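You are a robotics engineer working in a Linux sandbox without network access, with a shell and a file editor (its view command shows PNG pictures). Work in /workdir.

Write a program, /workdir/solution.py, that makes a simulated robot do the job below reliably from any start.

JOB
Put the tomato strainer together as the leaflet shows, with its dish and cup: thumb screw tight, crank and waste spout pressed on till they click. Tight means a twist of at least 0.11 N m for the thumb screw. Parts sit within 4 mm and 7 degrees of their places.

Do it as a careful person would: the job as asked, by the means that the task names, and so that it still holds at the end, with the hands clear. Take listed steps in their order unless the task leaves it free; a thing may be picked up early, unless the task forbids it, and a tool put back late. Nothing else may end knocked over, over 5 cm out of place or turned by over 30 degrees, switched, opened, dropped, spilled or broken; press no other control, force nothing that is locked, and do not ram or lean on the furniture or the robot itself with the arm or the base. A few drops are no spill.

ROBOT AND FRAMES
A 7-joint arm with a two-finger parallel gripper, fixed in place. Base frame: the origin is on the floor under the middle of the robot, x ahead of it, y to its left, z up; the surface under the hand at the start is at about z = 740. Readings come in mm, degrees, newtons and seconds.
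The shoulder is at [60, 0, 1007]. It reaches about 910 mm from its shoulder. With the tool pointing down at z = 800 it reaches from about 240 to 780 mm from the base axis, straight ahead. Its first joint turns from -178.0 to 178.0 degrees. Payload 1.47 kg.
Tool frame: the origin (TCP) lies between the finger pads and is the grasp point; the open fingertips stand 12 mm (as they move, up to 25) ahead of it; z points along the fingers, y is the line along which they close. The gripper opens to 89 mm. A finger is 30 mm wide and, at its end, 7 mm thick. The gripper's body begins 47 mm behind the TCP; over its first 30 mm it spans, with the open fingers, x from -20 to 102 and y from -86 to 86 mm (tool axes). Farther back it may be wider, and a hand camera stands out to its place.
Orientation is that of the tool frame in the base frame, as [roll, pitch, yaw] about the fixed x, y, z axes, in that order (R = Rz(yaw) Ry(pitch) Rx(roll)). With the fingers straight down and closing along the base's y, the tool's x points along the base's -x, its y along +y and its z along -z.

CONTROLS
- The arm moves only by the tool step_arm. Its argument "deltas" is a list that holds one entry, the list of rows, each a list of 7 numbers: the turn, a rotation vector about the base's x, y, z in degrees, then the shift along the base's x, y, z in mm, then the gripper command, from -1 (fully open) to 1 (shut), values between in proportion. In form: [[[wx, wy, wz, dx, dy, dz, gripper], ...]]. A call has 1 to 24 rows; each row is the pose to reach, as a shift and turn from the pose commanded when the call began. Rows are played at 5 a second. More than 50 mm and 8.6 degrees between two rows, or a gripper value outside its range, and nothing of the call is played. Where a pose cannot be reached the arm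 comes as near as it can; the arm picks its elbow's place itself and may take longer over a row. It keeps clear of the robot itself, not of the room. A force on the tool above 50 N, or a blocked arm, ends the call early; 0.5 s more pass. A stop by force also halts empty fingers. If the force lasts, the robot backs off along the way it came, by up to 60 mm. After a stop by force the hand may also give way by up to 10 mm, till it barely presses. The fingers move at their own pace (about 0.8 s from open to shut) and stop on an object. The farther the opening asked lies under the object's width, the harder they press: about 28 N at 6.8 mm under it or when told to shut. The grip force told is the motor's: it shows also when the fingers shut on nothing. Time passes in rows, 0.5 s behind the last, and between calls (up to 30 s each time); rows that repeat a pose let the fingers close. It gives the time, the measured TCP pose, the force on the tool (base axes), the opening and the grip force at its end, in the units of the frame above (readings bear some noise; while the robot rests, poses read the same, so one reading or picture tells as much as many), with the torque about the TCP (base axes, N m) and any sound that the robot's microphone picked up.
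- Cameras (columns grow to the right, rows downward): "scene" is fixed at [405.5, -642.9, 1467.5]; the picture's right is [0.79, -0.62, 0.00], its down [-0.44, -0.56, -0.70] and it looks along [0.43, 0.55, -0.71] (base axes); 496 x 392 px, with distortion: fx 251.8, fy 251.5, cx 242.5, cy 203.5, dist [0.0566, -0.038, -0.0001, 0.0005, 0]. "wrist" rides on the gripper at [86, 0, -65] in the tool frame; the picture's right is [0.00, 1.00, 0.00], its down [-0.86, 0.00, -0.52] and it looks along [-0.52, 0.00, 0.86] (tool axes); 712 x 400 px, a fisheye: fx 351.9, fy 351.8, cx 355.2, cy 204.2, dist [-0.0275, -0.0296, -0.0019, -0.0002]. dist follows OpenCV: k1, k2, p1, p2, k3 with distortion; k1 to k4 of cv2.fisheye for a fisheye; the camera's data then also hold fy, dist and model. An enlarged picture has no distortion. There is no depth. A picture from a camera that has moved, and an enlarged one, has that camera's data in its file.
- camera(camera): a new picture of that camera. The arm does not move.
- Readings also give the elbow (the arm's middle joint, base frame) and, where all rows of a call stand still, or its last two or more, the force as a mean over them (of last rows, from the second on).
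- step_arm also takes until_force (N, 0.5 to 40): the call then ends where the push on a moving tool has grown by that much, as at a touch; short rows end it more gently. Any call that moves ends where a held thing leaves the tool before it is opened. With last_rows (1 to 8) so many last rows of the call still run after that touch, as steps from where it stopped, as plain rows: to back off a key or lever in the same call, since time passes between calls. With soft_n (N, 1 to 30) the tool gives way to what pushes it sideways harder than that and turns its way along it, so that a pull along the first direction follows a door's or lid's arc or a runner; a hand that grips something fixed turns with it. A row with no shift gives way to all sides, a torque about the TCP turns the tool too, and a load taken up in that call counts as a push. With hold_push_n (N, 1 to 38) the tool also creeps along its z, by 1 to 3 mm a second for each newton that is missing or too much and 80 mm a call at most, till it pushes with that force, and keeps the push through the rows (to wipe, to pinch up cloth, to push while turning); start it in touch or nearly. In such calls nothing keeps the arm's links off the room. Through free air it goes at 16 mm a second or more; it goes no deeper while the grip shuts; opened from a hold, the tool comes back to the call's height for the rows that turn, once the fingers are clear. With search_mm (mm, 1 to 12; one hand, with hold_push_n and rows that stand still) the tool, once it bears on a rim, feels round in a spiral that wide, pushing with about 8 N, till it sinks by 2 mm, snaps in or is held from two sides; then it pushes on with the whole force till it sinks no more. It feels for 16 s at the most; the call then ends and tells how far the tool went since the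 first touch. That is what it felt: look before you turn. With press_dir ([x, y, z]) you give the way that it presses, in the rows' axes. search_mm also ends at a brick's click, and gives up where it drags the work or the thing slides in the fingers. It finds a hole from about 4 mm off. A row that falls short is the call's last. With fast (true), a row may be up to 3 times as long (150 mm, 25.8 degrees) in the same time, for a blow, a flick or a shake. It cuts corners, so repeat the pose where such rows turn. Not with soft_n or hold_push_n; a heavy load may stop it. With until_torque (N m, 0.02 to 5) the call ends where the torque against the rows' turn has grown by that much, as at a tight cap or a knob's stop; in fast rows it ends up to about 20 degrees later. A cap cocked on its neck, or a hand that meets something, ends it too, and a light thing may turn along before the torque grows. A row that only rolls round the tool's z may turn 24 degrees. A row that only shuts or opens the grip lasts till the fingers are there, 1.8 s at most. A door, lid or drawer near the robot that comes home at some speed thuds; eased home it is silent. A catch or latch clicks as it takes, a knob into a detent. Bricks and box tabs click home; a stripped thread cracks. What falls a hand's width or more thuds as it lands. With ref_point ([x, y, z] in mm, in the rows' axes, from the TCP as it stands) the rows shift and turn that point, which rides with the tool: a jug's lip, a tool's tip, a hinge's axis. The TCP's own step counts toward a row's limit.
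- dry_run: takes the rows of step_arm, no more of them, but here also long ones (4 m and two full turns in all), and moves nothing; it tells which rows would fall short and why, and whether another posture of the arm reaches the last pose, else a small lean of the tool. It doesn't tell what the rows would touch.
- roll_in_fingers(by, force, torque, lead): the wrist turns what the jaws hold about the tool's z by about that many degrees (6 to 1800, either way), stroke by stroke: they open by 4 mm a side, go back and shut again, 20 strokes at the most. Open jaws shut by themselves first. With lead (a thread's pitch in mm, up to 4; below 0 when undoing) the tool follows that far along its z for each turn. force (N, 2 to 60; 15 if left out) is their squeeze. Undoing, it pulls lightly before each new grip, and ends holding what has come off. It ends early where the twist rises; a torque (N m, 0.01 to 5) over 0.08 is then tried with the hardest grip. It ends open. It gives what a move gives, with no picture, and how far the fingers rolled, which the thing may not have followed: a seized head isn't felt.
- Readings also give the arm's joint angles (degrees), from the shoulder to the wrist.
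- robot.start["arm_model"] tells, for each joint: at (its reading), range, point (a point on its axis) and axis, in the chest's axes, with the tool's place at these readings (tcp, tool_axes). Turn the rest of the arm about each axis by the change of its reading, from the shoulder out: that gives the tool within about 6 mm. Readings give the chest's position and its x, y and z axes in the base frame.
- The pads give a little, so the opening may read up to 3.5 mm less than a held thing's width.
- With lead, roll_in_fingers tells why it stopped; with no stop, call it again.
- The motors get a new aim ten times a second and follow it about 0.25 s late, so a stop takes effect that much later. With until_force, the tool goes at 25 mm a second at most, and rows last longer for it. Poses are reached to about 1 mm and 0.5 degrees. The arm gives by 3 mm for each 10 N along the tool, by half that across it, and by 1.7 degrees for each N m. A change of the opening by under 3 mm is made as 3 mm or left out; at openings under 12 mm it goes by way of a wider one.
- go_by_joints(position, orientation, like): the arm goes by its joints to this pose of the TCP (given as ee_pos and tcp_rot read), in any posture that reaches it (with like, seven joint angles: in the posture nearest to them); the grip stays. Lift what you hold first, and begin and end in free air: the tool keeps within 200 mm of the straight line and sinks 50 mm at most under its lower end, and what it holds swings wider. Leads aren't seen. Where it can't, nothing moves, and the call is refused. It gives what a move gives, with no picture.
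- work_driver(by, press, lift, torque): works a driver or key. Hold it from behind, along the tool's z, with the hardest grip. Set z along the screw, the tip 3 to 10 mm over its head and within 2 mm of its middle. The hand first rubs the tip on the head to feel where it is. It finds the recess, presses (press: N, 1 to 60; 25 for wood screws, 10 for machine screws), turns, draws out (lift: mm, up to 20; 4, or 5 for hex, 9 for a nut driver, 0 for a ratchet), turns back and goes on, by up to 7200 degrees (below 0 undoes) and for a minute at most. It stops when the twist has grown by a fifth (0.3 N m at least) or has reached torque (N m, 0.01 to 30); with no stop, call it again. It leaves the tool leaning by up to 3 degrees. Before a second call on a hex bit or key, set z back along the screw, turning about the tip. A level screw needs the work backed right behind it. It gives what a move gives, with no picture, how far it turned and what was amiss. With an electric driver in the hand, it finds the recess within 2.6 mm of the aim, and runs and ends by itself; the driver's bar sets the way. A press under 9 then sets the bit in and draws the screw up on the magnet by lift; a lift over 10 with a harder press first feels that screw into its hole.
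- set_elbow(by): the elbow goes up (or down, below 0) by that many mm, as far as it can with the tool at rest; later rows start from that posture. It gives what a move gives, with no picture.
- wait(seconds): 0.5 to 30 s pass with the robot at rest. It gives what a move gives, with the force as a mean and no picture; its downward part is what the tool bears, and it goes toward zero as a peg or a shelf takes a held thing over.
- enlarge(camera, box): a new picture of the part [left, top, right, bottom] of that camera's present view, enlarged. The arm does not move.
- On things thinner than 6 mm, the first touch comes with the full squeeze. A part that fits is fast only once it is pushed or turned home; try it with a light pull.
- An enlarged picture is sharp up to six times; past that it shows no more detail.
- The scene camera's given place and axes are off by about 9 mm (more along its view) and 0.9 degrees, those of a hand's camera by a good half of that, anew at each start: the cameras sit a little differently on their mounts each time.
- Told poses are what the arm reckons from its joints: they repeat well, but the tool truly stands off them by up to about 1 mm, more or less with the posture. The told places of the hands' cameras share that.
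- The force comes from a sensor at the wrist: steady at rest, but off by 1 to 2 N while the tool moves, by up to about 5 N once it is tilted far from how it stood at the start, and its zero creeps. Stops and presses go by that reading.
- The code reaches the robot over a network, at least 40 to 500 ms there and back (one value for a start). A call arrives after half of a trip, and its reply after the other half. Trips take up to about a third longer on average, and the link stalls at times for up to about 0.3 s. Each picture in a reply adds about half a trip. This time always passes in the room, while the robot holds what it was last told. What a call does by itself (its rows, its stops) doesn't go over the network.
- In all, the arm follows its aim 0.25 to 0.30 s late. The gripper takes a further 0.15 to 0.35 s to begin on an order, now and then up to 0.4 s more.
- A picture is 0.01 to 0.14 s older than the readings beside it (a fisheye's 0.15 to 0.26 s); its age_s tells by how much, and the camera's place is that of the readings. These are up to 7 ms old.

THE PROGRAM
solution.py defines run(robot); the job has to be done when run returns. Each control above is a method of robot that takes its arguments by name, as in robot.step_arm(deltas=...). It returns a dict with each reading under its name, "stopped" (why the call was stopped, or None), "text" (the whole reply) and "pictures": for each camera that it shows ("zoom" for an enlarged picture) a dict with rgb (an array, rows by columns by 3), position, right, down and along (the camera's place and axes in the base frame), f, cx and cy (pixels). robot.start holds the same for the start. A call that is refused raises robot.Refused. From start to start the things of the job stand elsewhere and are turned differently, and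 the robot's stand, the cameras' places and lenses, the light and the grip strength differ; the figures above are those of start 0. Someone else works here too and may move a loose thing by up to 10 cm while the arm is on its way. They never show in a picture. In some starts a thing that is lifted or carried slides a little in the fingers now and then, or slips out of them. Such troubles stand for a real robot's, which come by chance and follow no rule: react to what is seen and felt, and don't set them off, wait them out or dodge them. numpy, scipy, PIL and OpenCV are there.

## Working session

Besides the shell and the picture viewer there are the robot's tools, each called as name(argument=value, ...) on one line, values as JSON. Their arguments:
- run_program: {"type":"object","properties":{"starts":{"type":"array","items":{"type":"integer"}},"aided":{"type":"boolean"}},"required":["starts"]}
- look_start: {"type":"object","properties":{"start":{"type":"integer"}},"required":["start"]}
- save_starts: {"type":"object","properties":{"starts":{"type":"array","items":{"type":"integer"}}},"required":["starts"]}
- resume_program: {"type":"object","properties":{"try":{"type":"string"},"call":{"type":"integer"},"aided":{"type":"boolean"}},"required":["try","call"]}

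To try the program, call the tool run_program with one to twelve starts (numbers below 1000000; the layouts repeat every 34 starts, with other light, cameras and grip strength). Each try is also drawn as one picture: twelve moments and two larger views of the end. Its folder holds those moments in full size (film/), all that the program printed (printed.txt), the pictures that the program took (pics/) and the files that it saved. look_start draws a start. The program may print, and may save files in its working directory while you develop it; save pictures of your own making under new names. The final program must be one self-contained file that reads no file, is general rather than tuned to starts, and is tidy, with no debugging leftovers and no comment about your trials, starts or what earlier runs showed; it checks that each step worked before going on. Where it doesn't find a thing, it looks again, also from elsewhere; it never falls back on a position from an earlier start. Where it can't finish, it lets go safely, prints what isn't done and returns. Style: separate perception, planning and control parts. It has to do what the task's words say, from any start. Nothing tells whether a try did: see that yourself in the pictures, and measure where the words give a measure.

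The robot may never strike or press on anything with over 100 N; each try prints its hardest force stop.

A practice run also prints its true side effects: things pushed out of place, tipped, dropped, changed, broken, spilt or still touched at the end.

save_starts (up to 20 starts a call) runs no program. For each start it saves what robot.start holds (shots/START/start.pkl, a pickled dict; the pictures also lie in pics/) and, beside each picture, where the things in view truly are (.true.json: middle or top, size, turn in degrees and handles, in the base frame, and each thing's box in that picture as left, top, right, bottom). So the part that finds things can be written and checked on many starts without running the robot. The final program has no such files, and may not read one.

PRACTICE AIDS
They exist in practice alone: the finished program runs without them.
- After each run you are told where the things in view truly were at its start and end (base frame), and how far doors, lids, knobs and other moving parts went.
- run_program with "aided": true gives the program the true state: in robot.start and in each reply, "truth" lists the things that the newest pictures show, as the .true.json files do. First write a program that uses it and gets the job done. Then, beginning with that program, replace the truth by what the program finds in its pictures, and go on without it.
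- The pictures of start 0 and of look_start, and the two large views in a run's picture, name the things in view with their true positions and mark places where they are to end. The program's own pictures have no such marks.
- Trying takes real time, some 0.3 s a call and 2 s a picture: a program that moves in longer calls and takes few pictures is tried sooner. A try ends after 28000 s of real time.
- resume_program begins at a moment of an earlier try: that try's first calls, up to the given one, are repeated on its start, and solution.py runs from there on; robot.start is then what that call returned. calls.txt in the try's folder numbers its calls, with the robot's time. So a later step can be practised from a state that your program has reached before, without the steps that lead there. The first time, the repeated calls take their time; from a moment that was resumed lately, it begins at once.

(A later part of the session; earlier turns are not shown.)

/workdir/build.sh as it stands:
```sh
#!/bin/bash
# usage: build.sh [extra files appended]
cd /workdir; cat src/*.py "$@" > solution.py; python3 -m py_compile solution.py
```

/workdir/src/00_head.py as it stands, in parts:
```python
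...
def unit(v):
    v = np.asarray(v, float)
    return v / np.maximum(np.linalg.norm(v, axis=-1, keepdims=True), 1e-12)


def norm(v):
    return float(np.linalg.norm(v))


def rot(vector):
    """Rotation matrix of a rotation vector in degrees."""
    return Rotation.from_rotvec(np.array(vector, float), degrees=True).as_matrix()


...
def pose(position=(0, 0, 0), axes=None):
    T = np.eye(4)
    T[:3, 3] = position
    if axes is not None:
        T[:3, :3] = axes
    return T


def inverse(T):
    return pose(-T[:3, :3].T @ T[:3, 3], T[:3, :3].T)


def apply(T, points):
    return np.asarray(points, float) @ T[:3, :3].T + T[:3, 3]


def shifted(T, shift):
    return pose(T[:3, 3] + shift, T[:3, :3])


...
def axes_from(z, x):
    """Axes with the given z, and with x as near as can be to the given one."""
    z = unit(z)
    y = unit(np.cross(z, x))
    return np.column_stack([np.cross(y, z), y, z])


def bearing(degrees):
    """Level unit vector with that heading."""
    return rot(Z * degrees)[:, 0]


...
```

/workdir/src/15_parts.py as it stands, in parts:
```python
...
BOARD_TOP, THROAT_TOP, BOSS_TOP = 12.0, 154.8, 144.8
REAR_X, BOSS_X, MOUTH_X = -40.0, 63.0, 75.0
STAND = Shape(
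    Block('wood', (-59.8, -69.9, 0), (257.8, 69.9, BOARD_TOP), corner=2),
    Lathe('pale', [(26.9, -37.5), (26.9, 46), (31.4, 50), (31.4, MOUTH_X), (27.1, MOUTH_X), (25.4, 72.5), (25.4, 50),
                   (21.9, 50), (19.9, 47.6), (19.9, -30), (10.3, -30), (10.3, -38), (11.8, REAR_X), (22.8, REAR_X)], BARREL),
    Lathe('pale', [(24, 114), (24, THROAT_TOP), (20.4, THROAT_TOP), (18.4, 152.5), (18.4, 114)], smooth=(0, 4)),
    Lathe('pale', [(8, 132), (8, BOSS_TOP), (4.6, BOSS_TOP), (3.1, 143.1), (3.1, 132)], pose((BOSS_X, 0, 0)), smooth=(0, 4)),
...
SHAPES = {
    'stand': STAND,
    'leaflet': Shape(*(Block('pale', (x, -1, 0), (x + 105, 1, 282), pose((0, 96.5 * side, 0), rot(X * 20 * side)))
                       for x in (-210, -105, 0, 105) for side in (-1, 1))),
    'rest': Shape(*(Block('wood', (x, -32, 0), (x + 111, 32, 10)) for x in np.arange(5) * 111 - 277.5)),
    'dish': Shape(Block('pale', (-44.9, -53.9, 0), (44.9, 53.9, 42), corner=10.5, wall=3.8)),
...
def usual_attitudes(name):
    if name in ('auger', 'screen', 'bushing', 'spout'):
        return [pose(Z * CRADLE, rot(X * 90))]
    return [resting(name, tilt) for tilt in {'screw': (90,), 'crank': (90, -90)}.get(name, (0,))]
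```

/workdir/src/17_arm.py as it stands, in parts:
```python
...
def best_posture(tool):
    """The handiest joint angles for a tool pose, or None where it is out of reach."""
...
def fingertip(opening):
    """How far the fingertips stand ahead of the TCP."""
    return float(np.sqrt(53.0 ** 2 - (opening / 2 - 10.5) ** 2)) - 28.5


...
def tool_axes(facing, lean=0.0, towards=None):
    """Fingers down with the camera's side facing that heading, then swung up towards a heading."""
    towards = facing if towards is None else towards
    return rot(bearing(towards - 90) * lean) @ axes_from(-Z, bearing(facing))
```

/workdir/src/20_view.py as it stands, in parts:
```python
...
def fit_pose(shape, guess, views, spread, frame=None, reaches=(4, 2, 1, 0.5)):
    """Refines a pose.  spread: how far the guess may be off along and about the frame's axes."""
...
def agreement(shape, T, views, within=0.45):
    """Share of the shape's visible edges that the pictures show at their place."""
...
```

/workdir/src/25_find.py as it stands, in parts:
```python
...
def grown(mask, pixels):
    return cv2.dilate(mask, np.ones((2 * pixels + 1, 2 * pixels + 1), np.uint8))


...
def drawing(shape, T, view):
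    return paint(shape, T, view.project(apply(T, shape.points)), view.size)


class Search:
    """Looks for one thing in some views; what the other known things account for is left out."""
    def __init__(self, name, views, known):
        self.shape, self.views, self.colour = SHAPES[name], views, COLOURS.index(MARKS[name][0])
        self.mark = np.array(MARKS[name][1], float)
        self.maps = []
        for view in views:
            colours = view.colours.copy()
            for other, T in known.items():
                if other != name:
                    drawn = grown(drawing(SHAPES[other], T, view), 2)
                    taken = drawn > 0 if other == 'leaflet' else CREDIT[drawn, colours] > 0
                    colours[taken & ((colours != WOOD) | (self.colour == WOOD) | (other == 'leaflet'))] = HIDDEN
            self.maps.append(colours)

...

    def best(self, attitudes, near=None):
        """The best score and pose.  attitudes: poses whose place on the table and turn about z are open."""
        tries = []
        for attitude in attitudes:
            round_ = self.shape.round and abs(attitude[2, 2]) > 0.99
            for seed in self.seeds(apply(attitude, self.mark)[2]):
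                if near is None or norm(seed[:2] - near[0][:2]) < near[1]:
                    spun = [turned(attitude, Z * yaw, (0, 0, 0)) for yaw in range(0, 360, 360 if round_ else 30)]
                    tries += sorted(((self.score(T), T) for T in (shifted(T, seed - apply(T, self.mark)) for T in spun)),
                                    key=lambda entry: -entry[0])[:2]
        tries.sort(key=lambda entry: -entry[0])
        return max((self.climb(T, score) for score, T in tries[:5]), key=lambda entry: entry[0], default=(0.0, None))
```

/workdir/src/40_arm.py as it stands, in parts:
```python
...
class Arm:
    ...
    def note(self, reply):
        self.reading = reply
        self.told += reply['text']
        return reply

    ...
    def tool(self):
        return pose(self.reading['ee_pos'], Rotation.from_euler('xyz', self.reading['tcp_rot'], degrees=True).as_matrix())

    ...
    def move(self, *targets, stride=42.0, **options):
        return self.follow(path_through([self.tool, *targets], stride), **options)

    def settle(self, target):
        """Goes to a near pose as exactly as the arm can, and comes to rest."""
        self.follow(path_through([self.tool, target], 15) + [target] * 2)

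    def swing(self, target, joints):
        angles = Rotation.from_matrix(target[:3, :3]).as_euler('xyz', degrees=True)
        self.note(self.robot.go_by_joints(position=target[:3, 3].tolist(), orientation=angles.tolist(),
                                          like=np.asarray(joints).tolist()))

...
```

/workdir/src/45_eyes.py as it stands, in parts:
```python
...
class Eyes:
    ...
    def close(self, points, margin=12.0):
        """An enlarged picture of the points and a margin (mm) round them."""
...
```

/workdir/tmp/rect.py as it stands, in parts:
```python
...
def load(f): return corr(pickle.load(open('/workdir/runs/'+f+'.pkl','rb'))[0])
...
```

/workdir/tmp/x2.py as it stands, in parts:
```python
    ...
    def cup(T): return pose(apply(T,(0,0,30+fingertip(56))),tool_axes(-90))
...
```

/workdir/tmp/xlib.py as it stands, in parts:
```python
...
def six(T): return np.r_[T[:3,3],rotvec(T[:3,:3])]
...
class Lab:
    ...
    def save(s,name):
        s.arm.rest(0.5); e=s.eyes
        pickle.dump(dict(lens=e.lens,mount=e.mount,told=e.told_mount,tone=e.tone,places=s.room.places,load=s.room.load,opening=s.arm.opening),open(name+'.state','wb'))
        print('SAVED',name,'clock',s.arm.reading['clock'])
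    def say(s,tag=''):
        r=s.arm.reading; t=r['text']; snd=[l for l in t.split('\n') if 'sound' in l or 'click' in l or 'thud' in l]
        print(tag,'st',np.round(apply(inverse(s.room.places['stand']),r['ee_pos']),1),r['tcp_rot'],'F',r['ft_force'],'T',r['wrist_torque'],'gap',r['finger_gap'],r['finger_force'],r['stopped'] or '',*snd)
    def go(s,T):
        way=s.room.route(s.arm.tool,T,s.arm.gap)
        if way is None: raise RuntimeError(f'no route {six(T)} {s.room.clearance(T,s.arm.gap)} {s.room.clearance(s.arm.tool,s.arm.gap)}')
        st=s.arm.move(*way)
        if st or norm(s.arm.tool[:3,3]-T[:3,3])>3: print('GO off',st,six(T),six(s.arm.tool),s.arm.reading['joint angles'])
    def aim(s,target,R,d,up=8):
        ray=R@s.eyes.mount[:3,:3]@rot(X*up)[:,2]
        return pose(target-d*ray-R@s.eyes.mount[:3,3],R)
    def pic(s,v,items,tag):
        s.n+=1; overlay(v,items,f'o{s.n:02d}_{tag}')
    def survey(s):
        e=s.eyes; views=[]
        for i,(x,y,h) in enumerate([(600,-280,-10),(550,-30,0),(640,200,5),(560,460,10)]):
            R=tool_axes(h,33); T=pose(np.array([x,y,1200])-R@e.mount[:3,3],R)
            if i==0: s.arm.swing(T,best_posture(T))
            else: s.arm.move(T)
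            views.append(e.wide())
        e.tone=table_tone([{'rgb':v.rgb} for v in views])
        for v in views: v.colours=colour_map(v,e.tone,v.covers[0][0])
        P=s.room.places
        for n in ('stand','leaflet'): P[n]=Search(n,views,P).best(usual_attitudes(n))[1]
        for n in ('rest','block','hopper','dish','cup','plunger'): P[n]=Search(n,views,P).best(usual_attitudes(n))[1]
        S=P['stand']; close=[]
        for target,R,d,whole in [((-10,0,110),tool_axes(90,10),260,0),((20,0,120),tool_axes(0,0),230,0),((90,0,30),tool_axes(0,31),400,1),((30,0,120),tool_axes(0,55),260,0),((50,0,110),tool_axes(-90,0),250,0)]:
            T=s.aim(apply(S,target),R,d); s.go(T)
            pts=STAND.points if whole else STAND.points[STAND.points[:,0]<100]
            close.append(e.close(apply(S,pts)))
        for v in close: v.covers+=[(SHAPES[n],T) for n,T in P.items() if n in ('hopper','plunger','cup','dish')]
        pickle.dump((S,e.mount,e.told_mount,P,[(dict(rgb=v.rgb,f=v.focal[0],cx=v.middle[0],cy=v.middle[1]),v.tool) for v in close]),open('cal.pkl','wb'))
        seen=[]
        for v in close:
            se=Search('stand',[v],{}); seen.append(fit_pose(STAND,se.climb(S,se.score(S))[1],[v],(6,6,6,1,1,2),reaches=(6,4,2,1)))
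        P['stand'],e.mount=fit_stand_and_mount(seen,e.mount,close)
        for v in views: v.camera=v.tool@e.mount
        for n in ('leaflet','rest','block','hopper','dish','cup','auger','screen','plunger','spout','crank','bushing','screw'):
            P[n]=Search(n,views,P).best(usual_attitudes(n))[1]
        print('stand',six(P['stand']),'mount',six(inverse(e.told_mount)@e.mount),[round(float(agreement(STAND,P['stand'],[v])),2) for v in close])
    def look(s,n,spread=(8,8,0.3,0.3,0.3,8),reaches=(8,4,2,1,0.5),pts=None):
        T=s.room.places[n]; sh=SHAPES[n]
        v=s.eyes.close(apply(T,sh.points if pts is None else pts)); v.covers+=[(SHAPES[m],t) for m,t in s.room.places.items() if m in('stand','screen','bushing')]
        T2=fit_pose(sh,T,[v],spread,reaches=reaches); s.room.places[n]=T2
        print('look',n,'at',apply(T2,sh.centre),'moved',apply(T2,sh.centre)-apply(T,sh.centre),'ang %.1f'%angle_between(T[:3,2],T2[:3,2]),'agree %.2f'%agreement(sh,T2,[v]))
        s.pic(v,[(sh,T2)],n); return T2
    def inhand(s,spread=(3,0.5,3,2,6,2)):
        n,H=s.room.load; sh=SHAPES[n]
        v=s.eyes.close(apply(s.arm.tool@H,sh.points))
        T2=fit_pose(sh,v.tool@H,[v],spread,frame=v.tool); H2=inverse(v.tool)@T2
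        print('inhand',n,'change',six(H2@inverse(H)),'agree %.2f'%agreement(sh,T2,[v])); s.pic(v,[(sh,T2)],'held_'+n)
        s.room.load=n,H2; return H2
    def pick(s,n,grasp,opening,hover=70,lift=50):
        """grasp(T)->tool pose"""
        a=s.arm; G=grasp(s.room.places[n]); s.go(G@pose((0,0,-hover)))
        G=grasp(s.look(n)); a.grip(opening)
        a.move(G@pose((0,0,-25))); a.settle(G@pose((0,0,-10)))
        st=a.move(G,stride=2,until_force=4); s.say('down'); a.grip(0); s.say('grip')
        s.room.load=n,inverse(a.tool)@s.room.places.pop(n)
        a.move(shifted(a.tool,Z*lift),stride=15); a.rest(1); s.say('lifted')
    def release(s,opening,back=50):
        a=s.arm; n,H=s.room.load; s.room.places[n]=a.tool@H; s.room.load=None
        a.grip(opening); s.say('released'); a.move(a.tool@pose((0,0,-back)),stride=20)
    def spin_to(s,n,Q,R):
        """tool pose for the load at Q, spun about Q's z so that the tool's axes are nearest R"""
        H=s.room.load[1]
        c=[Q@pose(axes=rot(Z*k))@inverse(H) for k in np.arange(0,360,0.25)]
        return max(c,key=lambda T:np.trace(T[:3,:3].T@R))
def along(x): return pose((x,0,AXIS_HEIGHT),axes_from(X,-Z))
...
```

run_program(starts=[0], aided=true)

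```text
start 0: the program ran to its end; ended at 123 s after 69 calls; force stops 0; side effects: none; picture: runs/012_start0/film.png
truly, at the start (base frame, mm): pulp dish middle [632.0, -317.0, 761.0], turned -166.0 degrees; skins cup middle [684.0, -179.0, 766.0], turned 142.0 degrees; strainer auger middle [466.0, 24.0, 787.0], turned -84.0 degrees; strainer screen middle [488.0, -188.0, 786.0], turned -84.0 degrees; shaft bushing middle [451.0, 181.0, 786.0], turned -84.0 degrees; strainer hopper middle [690.0, 402.0, 784.0], turned 4.0 degrees; strainer plunger middle [647.0, 278.0, 804.0], turned 173.0 degrees; thumb screw middle [529.0, 583.0, 752.0], turned -28.0 degrees; strainer crank middle [482.0, 343.0, 751.0], turned -173.0 degrees; waste spout middle [500.0, -313.0, 786.0], turned -111.0 degrees; drying rest middle [476.0, -72.0, 763.0], turned -84.0 degrees
truly, at the end (base frame, mm): pulp dish middle [670.0, 47.0, 775.0], turned 90.0 degrees; skins cup middle [670.0, -42.0, 780.0], turned 142.0 degrees; strainer auger middle [466.0, 24.0, 787.0], turned -84.0 degrees; strainer screen middle [488.0, -188.0, 786.0], turned -84.0 degrees; shaft bushing middle [451.0, 181.0, 786.0], turned -84.0 degrees; strainer plunger middle [647.0, 278.0, 804.0], turned 173.0 degrees; thumb screw middle [529.0, 583.0, 752.0], turned -28.0 degrees; strainer crank middle [482.0, 343.0, 751.0], turned -173.0 degrees; waste spout middle [500.0, -313.0, 786.0], turned -111.0 degrees; drying rest middle [476.0, -72.0, 763.0], turned -84.0 degrees; tomato strainer leaflet middle [879.0, -259.0, 873.0], turned -103.0 degrees
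stand [669.75 170.29 740.05   0.01   0.03 -90.  ] mount [-0.6   5.25 -0.87 -0.35  0.68 -0.23] [0.87, 0.83, 0.89, 0.82, 0.92]
SAVED survey clock 54.2
look dish at [ 632.28 -315.34  761.25] moved [0.37 0.89 0.25] ang 0.2 agree 0.55
down st [435.6 -49.9  42. ] [-179.9, 0.3, 14.0] F [0.0, -0.1, -0.2] T [0.01, 0.01, 0.01] gap 25.6 0.1 
grip st [435.5 -49.8  42.2] [179.8, 0.0, 14.0] F [0.2, 0.1, 0.2] T [0.05, 0.03, 0.0] gap 2.8 25.5 
lifted st [435.5 -50.6  92.3] [179.8, 0.0, 14.0] F [0.3, -0.1, -1.5] T [0.07, 0.05, 0.0] gap 2.8 25.1 
inhand dish change [ 0.35 -0.01  0.41 -0.03  0.03  0.19] agree 0.72
above st [123.5  51.6  64.8] [179.8, -0.2, -89.8] F [-0.1, 0.0, -1.3] T [-0.01, -0.07, 0.0] gap 2.8 25.6 
set st [123.4  52.2  56.2] [179.8, -0.1, -89.8] F [0.0, 0.0, 0.4] T [0.05, 0.0, 0.01] gap 2.8 25.8 stopped in row 9: the force on the tool changed by as much as was asked; the commanded pose now lies on the row's line, as far along as the tool got
[0.62 0.4  1.98]
released st [123.4  52.2  56.1] [179.8, -0.1, -89.8] F [0.2, -0.1, -0.1] T [0.01, 0.03, 0.0] gap 24.0 0.0 
look dish at [669.85  46.75 774.89] moved [-0.52  0.04 -0.08] ang 0.2 agree 0.51
look cup at [ 683.81 -178.89  766.04] moved [-0.55 -0.57  0.04] ang 0.1 agree 0.93
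down st [349.4  14.4  51.4] [-179.9, 0.3, -90.3] F [0.0, 0.2, -0.2] T [-0.02, 0.01, -0.01] gap 76.5 0.0 
grip st [349.   14.1  51.8] [-179.5, 0.0, -90.2] F [0.0, 0.3, -0.1] T [-0.03, 0.0, 0.0] gap 54.5 28.2 
lifted st [348.7  14.  101.7] [-179.5, 0.0, -90.2] F [-0.1, 0.1, -0.7] T [-0.02, -0.01, -0.01] gap 54.5 28.3 
inhand cup change [ 0.04 -0.11  0.12 -0.13  0.17 -0.  ] agree 0.91
above st [210.9  -0.2  77.9] [-179.1, 0.1, -89.9] F [0.2, 0.3, -0.5] T [-0.05, 0.03, 0.0] gap 54.5 27.4 
set st [211.7   0.1  65.9] [-179.5, 0.4, -89.9] F [0.1, 0.1, 0.1] T [-0.02, 0.01, 0.01] gap 54.5 27.9 stopped in row 11: the force on the tool changed by as much as was asked; the commanded pose now lies on the row's line, as far along as the tool got
[0.18 0.1  2.17]
released st [211.7   0.1  65.9] [-179.5, 0.4, -89.9] F [0.0, 0.2, -0.1] T [-0.03, 0.0, 0.0] gap 72.0 0.0 
look cup at [669.8  -41.54 780.17] moved [-0.06 -0.01  0.05] ang 0.4 agree 0.92
SAVED cup clock 123.1
[-138.0, -57.1, 111.0, 86.7, 55.1, 74.2, 56.3] [-0.73 33.03 -4.08 90.24  3.19 56.37 84.  ]
```

View /workdir/runs/012_start0/film.png

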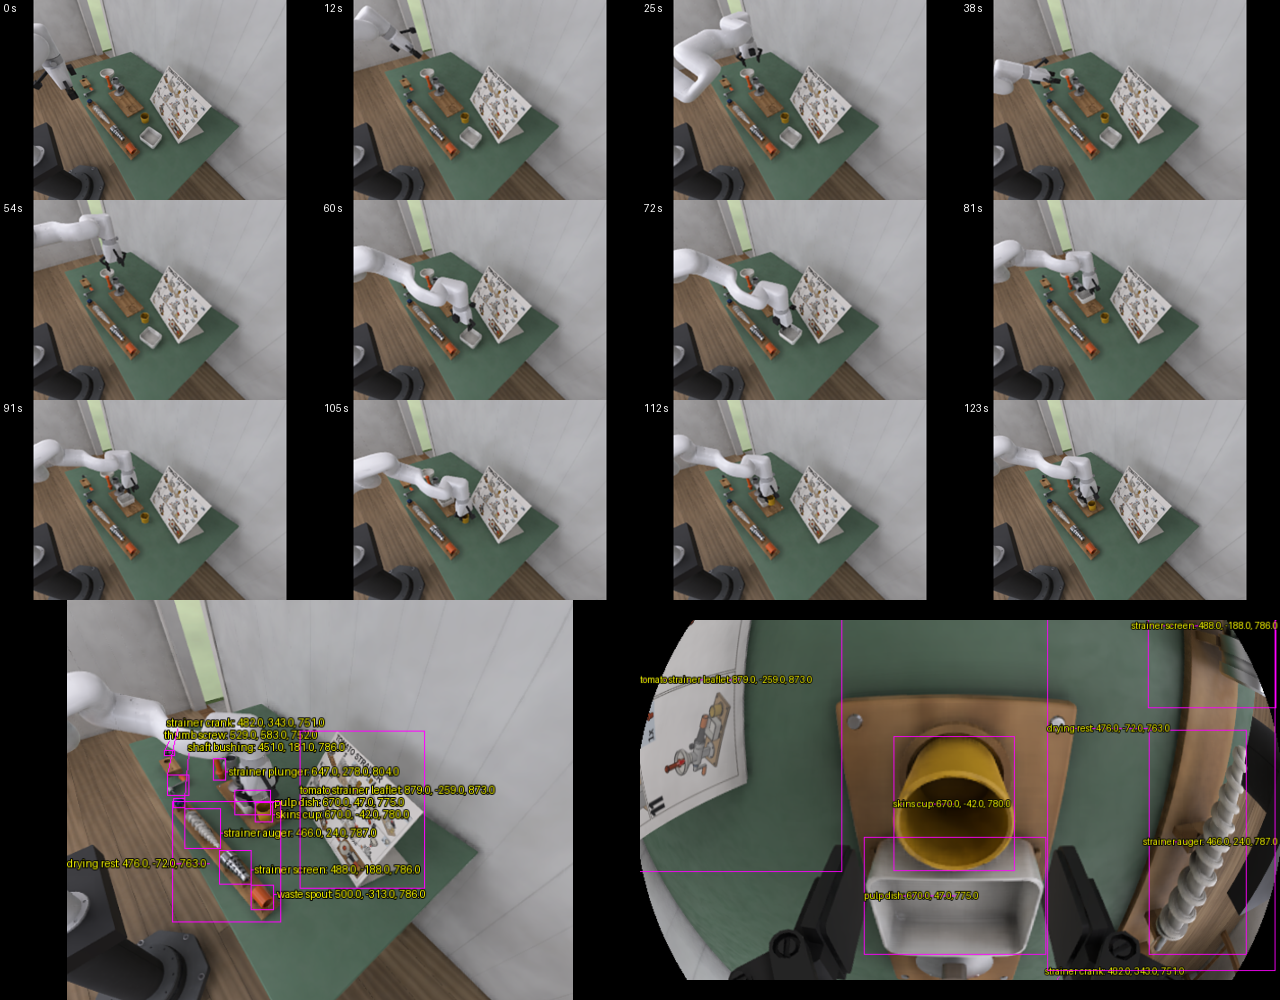

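```bash
cd /workdir; grep -o "ee_pos[^|]*| tcp_rot[^|]*\|joint angles[^|]*" runs/012_start0/log.txt | paste - - | awk 'NR%3==1' | head -14; ls runs/012_start0/film; tail -2 runs/012_start0/calls.txt
```

```text
ee_pos: [561.5, -272.7, 1097.5] | tcp_rot: [-179.9, -32.9, -10.1] 	joint angles: [-31.5, -4.2, -0.3, 112.5, 17.6, 42.1, -31.8] 
ee_pos: [510.7, -29.0, 1097.5] | tcp_rot: [-179.9, -32.8, -0.1] 	joint angles: [-23.4, -30.2, 15.9, 135.3, 17.8, 42.2, -17.0] 
ee_pos: [522.0, 454.2, 1098.8] | tcp_rot: [-179.8, -32.8, 9.7] 	joint angles: [4.4, 23.5, 59.0, 86.2, -49.4, 64.2, 63.4] 
ee_pos: [676.8, 172.0, 1024.5] | tcp_rot: [-179.7, -10.3, 89.9] 	joint angles: [-22.2, 50.3, 69.1, 60.1, -37.3, 89.3, -57.4] 
ee_pos: [581.0, 87.3, 1065.6] | tcp_rot: [-179.9, -31.2, 0.1] 	joint angles: [-48.7, -21.1, 54.4, 124.6, 21.0, 37.9, -4.8] 
ee_pos: [542.9, 148.3, 972.0] | tcp_rot: [179.6, -55.0, 0.3] 	joint angles: [-49.9, -21.6, 78.5, 152.4, 31.0, -17.2, 3.5] 
ee_pos: [679.6, 117.5, 1014.9] | tcp_rot: [180.0, -0.1, -90.0] 	joint angles: [-136.0, -49.0, 113.5, 60.1, 43.8, 93.8, 81.2] 
ee_pos: [618.2, -265.7, 851.8] | tcp_rot: [179.9, 0.1, 14.8] 	joint angles: [-168.3, -48.2, 127.4, 85.0, 39.9, 66.9, -62.5] 
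ee_pos: [619.9, -265.3, 781.9] | tcp_rot: [-179.9, 0.3, 14.0] 	joint angles: [-169.6, -54.5, 130.5, 86.2, 44.9, 60.9, -63.9] 
ee_pos: [619.2, -265.3, 832.2] | tcp_rot: [179.8, 0.0, 14.0] 	joint angles: [-168.5, -49.7, 128.3, 85.9, 41.2, 64.6, -62.3] 
ee_pos: [721.5, 46.1, 814.0] | tcp_rot: [179.6, -0.2, -89.8] 	joint angles: [-142.5, -65.9, 117.9, 68.3, 56.0, 76.1, 69.5] 
ee_pos: [722.0, 46.9, 796.1] | tcp_rot: [179.8, -0.1, -89.8] 	joint angles: [-142.4, -67.3, 118.6, 69.0, 57.2, 74.3, 69.0] 
ee_pos: [684.2, -178.0, 861.1] | tcp_rot: [-179.9, 0.3, -90.3] 	joint angles: [-159.1, -60.8, 114.5, 72.3, 54.4, 78.8, 49.0] 
ee_pos: [684.2, -179.4, 817.2] | tcp_rot: [179.9, -0.1, -89.8] 	joint angles: [-158.9, -64.3, 116.2, 74.1, 56.7, 74.8, 47.5] 
00_0s.png
01_12s.png
02_25s.png
03_38s.png
04_54s.png
05_60s.png
06_72s.png
07_81s.png
08_91s.png
09_105s.png
10_112s.png
11_123s.png
68 121.7 s enlarge
69 123.1 s wait
```

```bash
cd /workdir
cat >> tmp/xlib.py <<'E'
def restand(L,tag='stand'):
    S=L.room.places['stand']; v=L.eyes.close(apply(S,STAND.points[(STAND.points[:,0]<100)&(STAND.points[:,2]>70)]),margin=25)
    v.covers+=[(SHAPES[n],T) for n,T in L.room.places.items() if n not in('stand','leaflet','rest')]
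    if L.room.load: v.covers.append((SHAPES[L.room.load[0]],v.tool@L.room.load[1]))
    S2=fit_pose(STAND,S,[v],(1,1,1,.03,.03,.05),reaches=(2,1,0.6)); print('restand',six(inverse(S)@S2),'%.2f'%agreement(STAND,S2,[v])); L.pic(v,[(STAND,S2)],tag)
    return S2
def across(T,s,facing,depth,width,slide=0):
    z=T[:3,2]*np.sign(T[:3,2]@bearing(facing))
    R=axes_from(-Z,z); return pose(apply(T,(0,0,s))+Z*(fingertip(width)-depth)+slide*R[:,0],R)
E
cat > tmp/x4.py <<'E'
def run(robot):
    L=Lab(robot,'012_start0/cup'); a=L.arm; P=L.room.places; S=P['stand']
    T=pose((520,0,1000),tool_axes(-90)); L.go(T); print(a.reading['joint angles'])
    a.note(robot.set_elbow(by=200)); print(a.reading['joint angles'],a.reading['elbow'],a.reading['clock'])
    a.swing(T,best_posture(T)); print(a.reading['joint angles'],a.reading['clock'])
    A=P['auger']; L.go(L.aim(apply(A,(0,0,115)),tool_axes(0,25),260)); 
    v=L.eyes.close(apply(A,SHAPES['auger'].points)); sh=SHAPES['auger']
    c=[fit_pose(sh,A@pose(axes=rot(Z*k)),[v],(4,4,20,1,1,30),frame=A@pose((0,0,100)),reaches=(5,3,1.5,.7)) for k in range(0,360,60)]
    print([round(float(agreement(sh,t,[v])),2) for t in c]); P['auger']=A=max(c,key=lambda t:agreement(sh,t,[v])); L.pic(v,[(sh,A)],'auger'); print(six(A),A[:3,:3],apply(A,(0,0,113.4)))
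    L.pick('auger',lambda T:across(T,170,-90,12,26),46); H=L.inhand()
    T=L.spin_to('auger',S@along(-72),tool_axes(-90)); x=S[:3,0]
    L.go(shifted(T,Z*90)); S2=restand(L); L.save('auger_held')
    T=L.spin_to('auger',S2@along(-72),tool_axes(-90)); print(six(T))
    L.go(shifted(T,x*165)); a.settle(shifted(T,x*155)); H=L.inhand(); T=L.spin_to('auger',S2@along(-72),tool_axes(-90)); L.say('front')
    for d in (110,90,70,50,30,10,-6):
        st=a.move(shifted(T,x*d),stride=3 if d>0 else 1,until_force=4); L.say(f'in{d}')
        if st: break
    print('left',(a.tool[:3,3]-T[:3,3])@S[:3,:3])
    L.release(46); L.look('auger',spread=(1,3,1,1,30,1)); L.save('auger')
E
./build.sh tmp/xlib.py tmp/x4.py
```

```text
(no output)
```

resume_program(try="012_start0", call=69, aided=true)

```text
start 0: the program ran to its end; ended at 191 s after 38 calls; force stops 0; side effects: none; picture: runs/013_start0/film.png
truly, at the start (base frame, mm): pulp dish middle [632.0, -317.0, 761.0], turned -166.0 degrees; skins cup middle [684.0, -179.0, 766.0], turned 142.0 degrees; strainer auger middle [466.0, 24.0, 787.0], turned -84.0 degrees; strainer screen middle [488.0, -188.0, 786.0], turned -84.0 degrees; shaft bushing middle [451.0, 181.0, 786.0], turned -84.0 degrees; strainer hopper middle [690.0, 402.0, 784.0], turned 4.0 degrees; strainer plunger middle [647.0, 278.0, 804.0], turned 173.0 degrees; thumb screw middle [529.0, 583.0, 752.0], turned -28.0 degrees; strainer crank middle [482.0, 343.0, 751.0], turned -173.0 degrees; waste spout middle [500.0, -313.0, 786.0], turned -111.0 degrees; drying rest middle [476.0, -72.0, 763.0], turned -84.0 degrees
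truly, at the end (base frame, mm): pulp dish middle [670.0, 47.0, 775.0], turned 90.0 degrees; skins cup middle [670.0, -42.0, 780.0], turned 142.0 degrees; strainer auger middle [670.0, 129.0, 844.0], turned -1.0 degrees; strainer screen middle [488.0, -188.0, 786.0], turned -85.0 degrees; shaft bushing middle [450.0, 181.0, 786.0], turned 5.0 degrees; strainer hopper middle [690.0, 402.0, 784.0], turned 4.0 degrees; strainer plunger middle [647.0, 278.0, 804.0], turned 173.0 degrees; thumb screw middle [529.0, 583.0, 752.0], turned -28.0 degrees; strainer crank middle [482.0, 343.0, 751.0], turned -173.0 degrees; waste spout middle [500.0, -313.0, 786.0], turned -82.0 degrees; drying rest middle [476.0, -72.0, 763.0], turned -84.0 degrees; tomato strainer leaflet middle [879.0, -259.0, 873.0], turned -103.0 degrees
[-96.6, -41.2, 76.3, 112.1, 40.3, 82.0, 58.6]
[-67.3, -7.1, 64.5, 114.6, 6.8, 68.7, 84.4] [97.9, 31.0, 1301.0] 126.9
[-37.3, -3.8, 36.4, 115.0, 2.3, 67.9, 88.0] 128.3
[0.76, 0.64, 0.44, 0.42, 0.45, 0.45]
[454.92 136.79 787.06  90.36  -1.17  10.11] [[ 0.99 -0.12  0.1 ]
 [ 0.1  -0.02 -1.  ]
 [ 0.13  0.99 -0.  ]] [466.2   23.95 786.64]
look auger at [466.12  24.18 786.75] moved [-0.07  0.22  0.12] ang 0.1 agree 0.74
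down st [ 203.3 -198.2   59.4] [179.9, 0.0, -84.5] F [-0.1, 0.4, -0.2] T [-0.07, -0.02, 0.0] gap 46.0 0.1 
grip st [ 202.2 -198.3   59. ] [-179.9, -0.2, -84.3] F [-0.1, 0.1, -0.1] T [-0.04, 0.01, 0.02] gap 30.4 27.9 
lifted st [ 202.2 -198.1  108.8] [-179.9, -0.2, -84.4] F [0.1, 0.2, -1.2] T [-0.09, 0.01, 0.0] gap 30.4 28.2 
inhand auger change [-0.56  0.09 -0.16 -0.34  0.23  0.07] agree 0.69
restand [ 0.03 -0.1  -0.07 -0.   -0.    0.  ] 0.92
SAVED auger_held clock 159.2
[ 669.67   71.94  856.93  127.35 -127.15    0.06]
inhand auger change [-0.21  0.01 -0.3   0.03  0.88 -0.01] agree 0.66
front st [252.8   0.  117.2] [-179.8, 0.1, -89.9] F [0.1, 0.2, -1.2] T [-0.09, 0.02, -0.01] gap 30.4 28.2 
in110 st [208.7  -0.3 117. ] [179.8, 0.2, -89.9] F [0.1, 0.1, -1.0] T [-0.07, 0.01, 0.01] gap 30.4 27.9 
in90 st [188.8   0.5 116.3] [-179.9, 1.1, -89.9] F [0.1, 0.0, -1.1] T [-0.05, 0.01, 0.0] gap 30.4 28.2 
in70 st [167.9   0.  116.4] [-179.9, 1.2, -89.9] F [0.2, 0.1, -1.0] T [-0.07, 0.01, 0.01] gap 30.4 27.6 
in50 st [148.6  -0.8 116.9] [179.8, 0.8, -90.1] F [1.0, -0.3, -0.5] T [0.01, 0.02, -0.1] gap 30.4 28.0 
in30 st [129.    0.5 116.8] [179.8, 0.7, -89.9] F [0.1, 0.2, -1.0] T [-0.09, 0.0, 0.0] gap 30.4 28.2 
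in10 st [107.8  -0.5 117. ] [179.7, 0.7, -89.9] F [0.1, 0.3, -1.1] T [-0.11, 0.01, -0.01] gap 30.4 28.1 
in-6 st [ 97.9  -0.3 116. ] [-179.6, 0.6, -89.9] F [0.0, -0.3, -1.3] T [-0.16, 0.0, -0.01] gap 30.4 27.9 stopped in row 16: the force on the tool changed by as much as was asked; the commanded pose now lies on the row's line, as far along as the tool got
left [-0.57 -0.18 -0.63]
released st [ 97.7   0.1 116.8] [-179.6, 0.6, -89.9] F [0.2, 0.2, -0.1] T [-0.03, 0.02, -0.01] gap 46.0 0.1 
look auger at [669.46 129.2  843.68] moved [-0.12 -0.13 -0.24] ang 0.2 agree 0.61
SAVED auger clock 190.6
```

```bash
cd /workdir; tail -1 runs/013_start0/calls.txt; cat > tmp/x5.py <<'E'
def run(robot):
    L=Lab(robot,'013_start0/auger'); a=L.arm; P=L.room.places; S=P['stand']; x=S[:3,0]
    L.pick('screen',lambda T:across(T,62,-90,10,38),62); H=L.inhand()
    T=L.spin_to('screen',S@along(50),tool_axes(-90))
    L.go(shifted(T,Z*80+x*20)); S2=restand(L)
    T=L.spin_to('screen',S2@along(50),tool_axes(-90)); print(six(T))
    L.go(shifted(T,x*125)); a.settle(shifted(T,x*115)); H=L.inhand(); T=L.spin_to('screen',S2@along(50),tool_axes(-90)); L.say('front'); L.save('screen_front')
    for d,stride in ((60,5),(32,3),(15,1),(-5,1)):
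        st=a.move(shifted(T,x*d),stride=stride,until_force=5); L.say(f'in{d}')
        if st: break
    print('left',(a.tool[:3,3]-T[:3,3])@S[:3,:3]); L.inhand()
    L.release(56); L.look('screen',spread=(1,3,1,1,1,1)); L.save('screen')
E
./build.sh tmp/xlib.py tmp/x5.py
```

```text
107 190.6 s wait
```

resume_program(try="013_start0", call=107, aided=true)

```text
start 0: the program crashed; ended at 186 s after 0 calls; force stops 0; side effects: none; picture: runs/014_start0/film.png
truly, at the start (base frame, mm): pulp dish middle [632.0, -317.0, 761.0], turned -166.0 degrees; skins cup middle [684.0, -179.0, 766.0], turned 142.0 degrees; strainer auger middle [466.0, 24.0, 787.0], turned -84.0 degrees; strainer screen middle [488.0, -188.0, 786.0], turned -84.0 degrees; shaft bushing middle [451.0, 181.0, 786.0], turned -84.0 degrees; strainer hopper middle [690.0, 402.0, 784.0], turned 4.0 degrees; strainer plunger middle [647.0, 278.0, 804.0], turned 173.0 degrees; thumb screw middle [529.0, 583.0, 752.0], turned -28.0 degrees; strainer crank middle [482.0, 343.0, 751.0], turned -173.0 degrees; waste spout middle [500.0, -313.0, 786.0], turned -111.0 degrees; drying rest middle [476.0, -72.0, 763.0], turned -84.0 degrees
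truly, at the end (base frame, mm): pulp dish middle [670.0, 47.0, 775.0], turned 90.0 degrees; skins cup middle [670.0, -42.0, 780.0], turned 142.0 degrees; strainer auger middle [671.0, 47.0, 830.0], turned -41.0 degrees; strainer screen middle [488.0, -188.0, 786.0], turned -85.0 degrees; shaft bushing middle [450.0, 181.0, 786.0], turned 5.0 degrees; strainer hopper middle [690.0, 402.0, 784.0], turned 4.0 degrees; strainer plunger middle [647.0, 278.0, 804.0], turned 173.0 degrees; thumb screw middle [529.0, 583.0, 752.0], turned -28.0 degrees; strainer crank middle [482.0, 343.0, 751.0], turned -173.0 degrees; waste spout middle [500.0, -313.0, 786.0], turned -82.0 degrees; drying rest middle [476.0, -72.0, 763.0], turned -84.0 degrees; tomato strainer leaflet middle [879.0, -259.0, 873.0], turned -103.0 degrees
Traceback (most recent call last):
  File "solution.py", line 1103, in run
    L.pick('screen',lambda T:across(T,62,-90,10,38),62); H=L.inhand()
    ~~~~~~^^^^^^^^^^^^^^^^^^^^^^^^^^^^^^^^^^^^^^^^^^^^^
  File "solution.py", line 1076, in pick
    a=s.arm; G=grasp(s.room.places[n]); s.go(G@pose((0,0,-hover)))
                                        ~~~~^^^^^^^^^^^^^^^^^^^^^^
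  File "solution.py", line 1027, in go
    if way is None: raise RuntimeError(f'no route {six(T)} {s.room.clearance(T,s.arm.gap)} {s.room.clearance(s.arm.tool,s.arm.gap)}')
                    ^^^^^^^^^^^^^^^^^^^^^^^^^^^^^^^^^^^^^^^^^^^^^^^^^^^^^^^^^^^^^^^^^^^^^^^^^^^^^^^^^^^^^^^^^^^^^^^^^^^^^^^^^^^^^^^^^
RuntimeError: no route [906.07 -49.44 869.81 177.17 -31.77   0.  ] -40.0 40.0
```

```bash
cd /workdir; python3 - <<'E'
p='/workdir/src/25_find.py'; s=open(p).read()
s=s.replace("drawn = grown(drawing(SHAPES[other], T, view), 2)","drawn = grown(drawing(SHAPES[other], T, view), 7 if other == 'leaflet' else 2)")
s=s.replace("def best(self, attitudes, near=None):","def best(self, attitudes, possible=lambda point: True):").replace("if near is None or norm(seed[:2] - near[0][:2]) < near[1]:","if possible(seed):")
open(p,'w').write(s)
p='/workdir/tmp/xlib.py'; s=open(p).read()
s=s.replace("""            P[n]=Search(n,views,P).best(usual_attitudes(n))[1]
        print(""","""            P[n]=Search(n,views,P).best(usual_attitudes(n),lambda p: n not in('auger','screen','spout','bushing') or abs(apply(inverse(P['rest']),p)[1])<40)[1]
        print(""")
s+='''
def tidy(L):
    a=L.arm
    if abs(a.reading['joint angles'][2])>35: a.note(L.robot.set_elbow(by=200))
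def insert(L,T,x,legs,force=12):
    for d,stride in legs:
        st=L.arm.move(shifted(T,x*d),stride=stride,until_force=force); L.say(f'in{d}')
        if st: break
    print('left',(L.arm.tool[:3,3]-T[:3,3])@L.room.places['stand'][:3,:3])
def do_auger(L):
    a=L.arm; P=L.room.places; S=P['stand']; x=S[:3,0]
    A=P['auger']; L.go(L.aim(apply(A,(0,0,115)),tool_axes(0,25),260)); tidy(L)
    v=L.eyes.close(apply(A,SHAPES['auger'].points)); sh=SHAPES['auger']
    c=[fit_pose(sh,A@pose(axes=rot(Z*k)),[v],(4,4,20,1,1,30),frame=A@pose((0,0,100)),reaches=(5,3,1.5,.7)) for k in range(0,360,60)]
    P['auger']=A=max(c,key=lambda t:agreement(sh,t,[v]))
    L.pick('auger',lambda T:across(T,170,-90,12,26),46); H=L.inhand()
    T=L.spin_to('auger',S@along(-72),tool_axes(-90))
    L.go(shifted(T,x*165)); a.settle(shifted(T,x*155)); H=L.inhand(); T=L.spin_to('auger',S@along(-72),tool_axes(-90))
    insert(L,T,x,((90,5),(70,2),(8,4),(-4,1)))
    L.release(46); L.look('auger',spread=(1,3,1,1,30,1)); L.save('auger')
def do_screen(L):
    a=L.arm; P=L.room.places; S=P['stand']; x=S[:3,0]
    L.pick('screen',lambda T:across(T,62,-90,10,38),62); H=L.inhand()
    T=L.spin_to('screen',S@along(50),tool_axes(-90))
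    L.go(shifted(T,Z*80+x*20)); S2=restand(L)
    T=L.spin_to('screen',S2@along(50),tool_axes(-90)); print(six(T))
    L.go(shifted(T,x*125)); a.settle(shifted(T,x*115)); H=L.inhand(); T=L.spin_to('screen',S2@along(50),tool_axes(-90)); L.say('front')
    insert(L,T,x,((60,5),(32,3),(15,1),(-5,1))); L.inhand()
    L.release(56); L.look('screen',spread=(1,3,1,1,1,1)); L.save('screen')
'''
s=s.replace("        if st or norm(s.arm.tool","        if st or norm(s.arm.tool")
open(p,'w').write(s)
E
cat > tmp/x5.py <<'E'
def run(robot):
    L=Lab(robot); L.survey(); do_auger(L); do_screen(L)
E
./build.sh tmp/xlib.py tmp/x5.py
```

```text
(no output)
```

run_program(starts=[0], aided=true)

```text
start 0: the program ran to its end; ended at 153 s after 86 calls; force stops 0; side effects: none; picture: runs/015_start0/film.png
truly, at the start (base frame, mm): pulp dish middle [632.0, -317.0, 761.0], turned -166.0 degrees; skins cup middle [684.0, -179.0, 766.0], turned 142.0 degrees; strainer auger middle [466.0, 24.0, 787.0], turned -84.0 degrees; strainer screen middle [488.0, -188.0, 786.0], turned -84.0 degrees; shaft bushing middle [451.0, 181.0, 786.0], turned -84.0 degrees; strainer hopper middle [690.0, 402.0, 784.0], turned 4.0 degrees; strainer plunger middle [647.0, 278.0, 804.0], turned 173.0 degrees; thumb screw middle [529.0, 583.0, 752.0], turned -28.0 degrees; strainer crank middle [482.0, 343.0, 751.0], turned -173.0 degrees; waste spout middle [500.0, -313.0, 786.0], turned -111.0 degrees; drying rest middle [476.0, -72.0, 763.0], turned -84.0 degrees
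truly, at the end (base frame, mm): pulp dish middle [632.0, -317.0, 761.0], turned -166.0 degrees; skins cup middle [684.0, -179.0, 766.0], turned 142.0 degrees; strainer screen middle [669.0, 64.0, 843.0], turned 105.0 degrees; shaft bushing middle [451.0, 181.0, 786.0], turned 6.0 degrees; strainer hopper middle [690.0, 402.0, 784.0], turned 4.0 degrees; strainer plunger middle [647.0, 278.0, 804.0], turned 173.0 degrees; thumb screw middle [529.0, 583.0, 752.0], turned -28.0 degrees; strainer crank middle [482.0, 343.0, 751.0], turned -173.0 degrees; waste spout middle [501.0, -313.0, 786.0], turned -44.0 degrees; drying rest middle [476.0, -72.0, 763.0], turned -84.0 degrees; tomato strainer leaflet middle [879.0, -259.0, 873.0], turned -103.0 degrees
gap 46.4 0.1 
grip st [ 201.8 -198.2   58.9] [-180.0, 0.2, -84.1] F [0.4, 0.1, 0.1] T [0.0, 0.03, 0.01] gap 30.8 27.7 
lifted st [ 201.7 -197.3  109.1] [-180.0, 0.1, -84.1] F [0.0, 0.1, -0.8] T [-0.07, 0.0, 0.0] gap 30.8 27.9 
inhand auger change [ 0.11  0.13  0.01 -0.43  0.08  0.12] agree 0.65
inhand auger change [-0.11  0.01 -0.17  0.09  0.49  0.01] agree 0.66
in90 st [187.2   0.6 116.9] [-179.7, 0.4, -89.7] F [0.0, 0.0, -1.0] T [-0.06, -0.01, 0.0] gap 30.8 28.4 
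in70 st [167.5  -0.3 117.3] [179.9, 0.6, -89.7] F [0.0, 0.1, -1.3] T [-0.08, 0.0, 0.0] gap 30.8 27.8 
in8 st [106.   -0.1 116.2] [179.8, 1.2, -89.7] F [-0.1, -0.2, -1.1] T [-0.02, -0.02, 0.0] gap 30.8 28.6 
in-4 st [ 97.3   0.3 116.1] [-179.9, 0.7, -89.7] F [-0.7, -5.1, -0.8] T [0.02, -0.01, 0.07] gap 30.8 28.4 
left [-0.26  0.22 -0.61]
released st [ 97.3   0.1 116. ] [-179.9, 0.7, -89.7] F [0.1, 0.2, 0.0] T [-0.04, 0.01, 0.0] gap 46.4 0.1 
look auger at [669.73 128.89 844.01] moved [-0.2  -0.27 -0.33] ang 0.1 agree 0.65
SAVED auger clock 102.0
look screen at [ 487.76 -188.04  785.72] moved [ 0.57 -0.03 -0.28] ang 0.7 agree 0.82
down st [ 364.6 -181.1   58.8] [180.0, -0.2, -84.3] F [0.0, 0.2, -0.1] T [-0.02, 0.0, 0.0] gap 62.4 0.0 
grip st [ 364.6 -181.1   59.1] [-179.9, -0.2, -84.4] F [0.4, 0.3, 0.0] T [-0.04, 0.02, -0.03] gap 38.4 27.9 
lifted st [ 365.1 -181.2  109.2] [179.8, 0.1, -84.3] F [0.0, 0.2, -0.9] T [-0.07, 0.0, 0.01] gap 38.4 28.0 
inhand screen change [-0.21 -0.24 -0.14  0.9   0.07  0.01] agree 0.84
restand [-0.03 -0.12 -0.42 -0.   -0.   -0.  ] 1.00
[ 669.56   58.54  857.83  127.11 -127.42   -0.14]
inhand screen change [-0.03  0.01 -0.02 -0.04  0.01  0.03] agree 0.85
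front st [227.2   0.1 118.7] [180.0, 0.0, -90.3] F [0.1, 0.2, -1.1] T [-0.05, 0.01, 0.0] gap 38.0 27.8 
in60 st [170.9  -0.2 117.4] [180.0, 0.0, -90.2] F [0.1, -0.2, -1.1] T [0.0, 0.01, 0.0] gap 38.0 27.8 
in32 st [144.3   0.2 117.3] [180.0, 0.0, -90.2] F [0.1, 0.2, -1.0] T [-0.05, 0.01, 0.0] gap 38.0 28.3 
in15 st [127.   -0.2 118.2] [179.7, 0.2, -89.9] F [0.5, -0.2, -0.8] T [-0.01, -0.01, -0.02] gap 38.0 28.0 
in-5 st [111.8  -0.3 117.6] [179.9, 0.0, -90.1] F [-1.5, -6.2, 0.6] T [0.0, -0.02, 0.03] gap 38.0 27.7 
left [ 0.01 -0.17 -0.11]
inhand screen change [-0.13  0.01  0.63 -0.02  0.27  0.01] agree 0.67
released st [111.8  -0.3 117.6] [179.9, 0.0, -90.2] F [-0.1, -0.1, -0.3] T [0.0, -0.03, 0.0] gap 56.0 0.0 
look screen at [669.35  64.27 843.06] moved [-0.03 -1.1  -0.67] ang 2.7 agree 0.82
SAVED screen clock 152.7
```

```bash
cd /workdir; tail -1 runs/015_start0/calls.txt; cat >> tmp/xlib.py <<'E'
def screw_grasp(T,phi,flip=1):
    h=unit(T[:3,2]*(1,1,0)); c=apply(T,(0,0,31)); f=np.radians(phi)
    d=-Z*np.cos(f)-h*np.sin(f); xx=Z*np.sin(f)-h*np.cos(f)
    depth,e={0:(9,15),15:(7.5,12),30:(7,8.5),45:(7.2,7.2)}[phi]
    return pose(c+d*(depth-fingertip(24))+xx*(15-e),axes_from(d,xx*flip))
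def screw_to_boss(L,phi=30):
    a=L.arm; P=L.room.places; S=P['stand']
    print('screw dir',P['screw'][:3,2]); L.go(shifted(a.tool,Z*40)); 
    L.pick('screw',lambda T:screw_grasp(T,phi),44); H=L.inhand()
    R=tool_axes(0,90-phi); home=S@pose((BOSS_X,0,BOSS_TOP)); T=L.spin_to('screw',home,R)
    L.go(shifted(T,Z*50)); tidy(L); print(a.reading['joint angles']); a.settle(shifted(T,Z*50)); S2=restand(L); H=L.inhand(); home=S2@pose((BOSS_X,0,BOSS_TOP)); T=L.spin_to('screw',home,R)
    a.settle(shifted(T,Z*6)); L.say('above')
    insert(L,T,Z,((-18,0.8),),force=3); L.inhand()
    L.release(50,back=40); L.look('screw',spread=(1,1,4,4,4,1)); print('in stand',six(inverse(S2)@P['screw'])); L.save('screw_stood')
E
cat > tmp/x6.py <<'E'
def run(robot):
    L=Lab(robot,'015_start0/screen'); a=L.arm; P=L.room.places
    screw_to_boss(L)
E
./build.sh tmp/xlib.py tmp/x6.py
```

```text
86 152.7 s wait
```

resume_program(try="015_start0", call=86, aided=true)

```text
start 0: the program crashed; ended at 180 s after 15 calls; force stops 0; side effects: none; picture: runs/016_start0/film.png
truly, at the start (base frame, mm): pulp dish middle [632.0, -317.0, 761.0], turned -166.0 degrees; skins cup middle [684.0, -179.0, 766.0], turned 142.0 degrees; strainer auger middle [466.0, 24.0, 787.0], turned -84.0 degrees; strainer screen middle [488.0, -188.0, 786.0], turned -84.0 degrees; shaft bushing middle [451.0, 181.0, 786.0], turned -84.0 degrees; strainer hopper middle [690.0, 402.0, 784.0], turned 4.0 degrees; strainer plunger middle [647.0, 278.0, 804.0], turned 173.0 degrees; thumb screw middle [529.0, 583.0, 752.0], turned -28.0 degrees; strainer crank middle [482.0, 343.0, 751.0], turned -173.0 degrees; waste spout middle [500.0, -313.0, 786.0], turned -111.0 degrees; drying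 rest middle [476.0, -72.0, 763.0], turned -84.0 degrees
truly, at the end (base frame, mm): pulp dish middle [632.0, -317.0, 761.0], turned -166.0 degrees; skins cup middle [684.0, -179.0, 766.0], turned 142.0 degrees; strainer screen middle [669.0, 64.0, 843.0], turned 105.0 degrees; shaft bushing middle [451.0, 181.0, 786.0], turned 6.0 degrees; strainer hopper middle [690.0, 402.0, 784.0], turned 4.0 degrees; strainer plunger middle [647.0, 278.0, 804.0], turned 173.0 degrees; thumb screw middle [529.0, 583.0, 752.0], turned -28.0 degrees; strainer crank middle [482.0, 343.0, 751.0], turned -173.0 degrees; waste spout middle [501.0, -313.0, 786.0], turned -44.0 degrees; peg block middle [500.0, 472.0, 752.0], turned -90.0 degrees
screw dir [-0.9   0.43  0.  ]
GO off None [483.27 604.9  831.01 163.57 -37.32  43.83] [479.4  599.8  838.7  163.73 -37.05  43.72] [58.1, 77.5, 36.3, 22.2, -65.2, 88.4, 98.5]
look screw at [528.64 582.75 752.31] moved [ 0.22 -0.41  0.31] ang 2.7 agree 0.91
down st [-418.1 -167.9   50.5] [-179.6, -29.9, -27.3] F [0.1, 0.3, 0.0] T [-0.05, 0.02, -0.04] gap 44.0 0.1 
grip st [-418.2 -168.    50.5] [-179.6, -29.9, -27.3] F [0.0, 0.3, 0.2] T [-0.03, 0.01, -0.03] gap 0.0 22.9 
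lifted st [-417.4 -168.4  100.2] [-179.7, -29.8, -26.9] F [0.0, 0.3, 0.0] T [-0.03, 0.0, -0.03] gap 0.0 22.6 
inhand screw change [ 0.83  0.05  4.31 -0.71 -5.29 -0.15] agree 0.40
Traceback (most recent call last):
  File "solution.py", line 1146, in run
    screw_to_boss(L)
    ~~~~~~~~~~~~~^^^
  File "solution.py", line 1140, in screw_to_boss
    L.go(shifted(T,Z*50)); tidy(L); print(a.reading['joint angles']); a.settle(shifted(T,Z*50)); S2=restand(L); H=L.inhand(); home=S2@pose((BOSS_X,0,BOSS_TOP)); T=L.spin_to('screw',home,R)
    ~~~~^^^^^^^^^^^^^^^^^
  File "solution.py", line 1027, in go
    if way is None: raise RuntimeError(f'no route {six(T)} {s.room.clearance(T,s.arm.gap)} {s.room.clearance(s.arm.tool,s.arm.gap)}')
                    ^^^^^^^^^^^^^^^^^^^^^^^^^^^^^^^^^^^^^^^^^^^^^^^^^^^^^^^^^^^^^^^^^^^^^^^^^^^^^^^^^^^^^^^^^^^^^^^^^^^^^^^^^^^^^^^^^
RuntimeError: no route [ 711.11   98.02  983.89 -157.5     2.26   81.68] -40.0 -40.0
```

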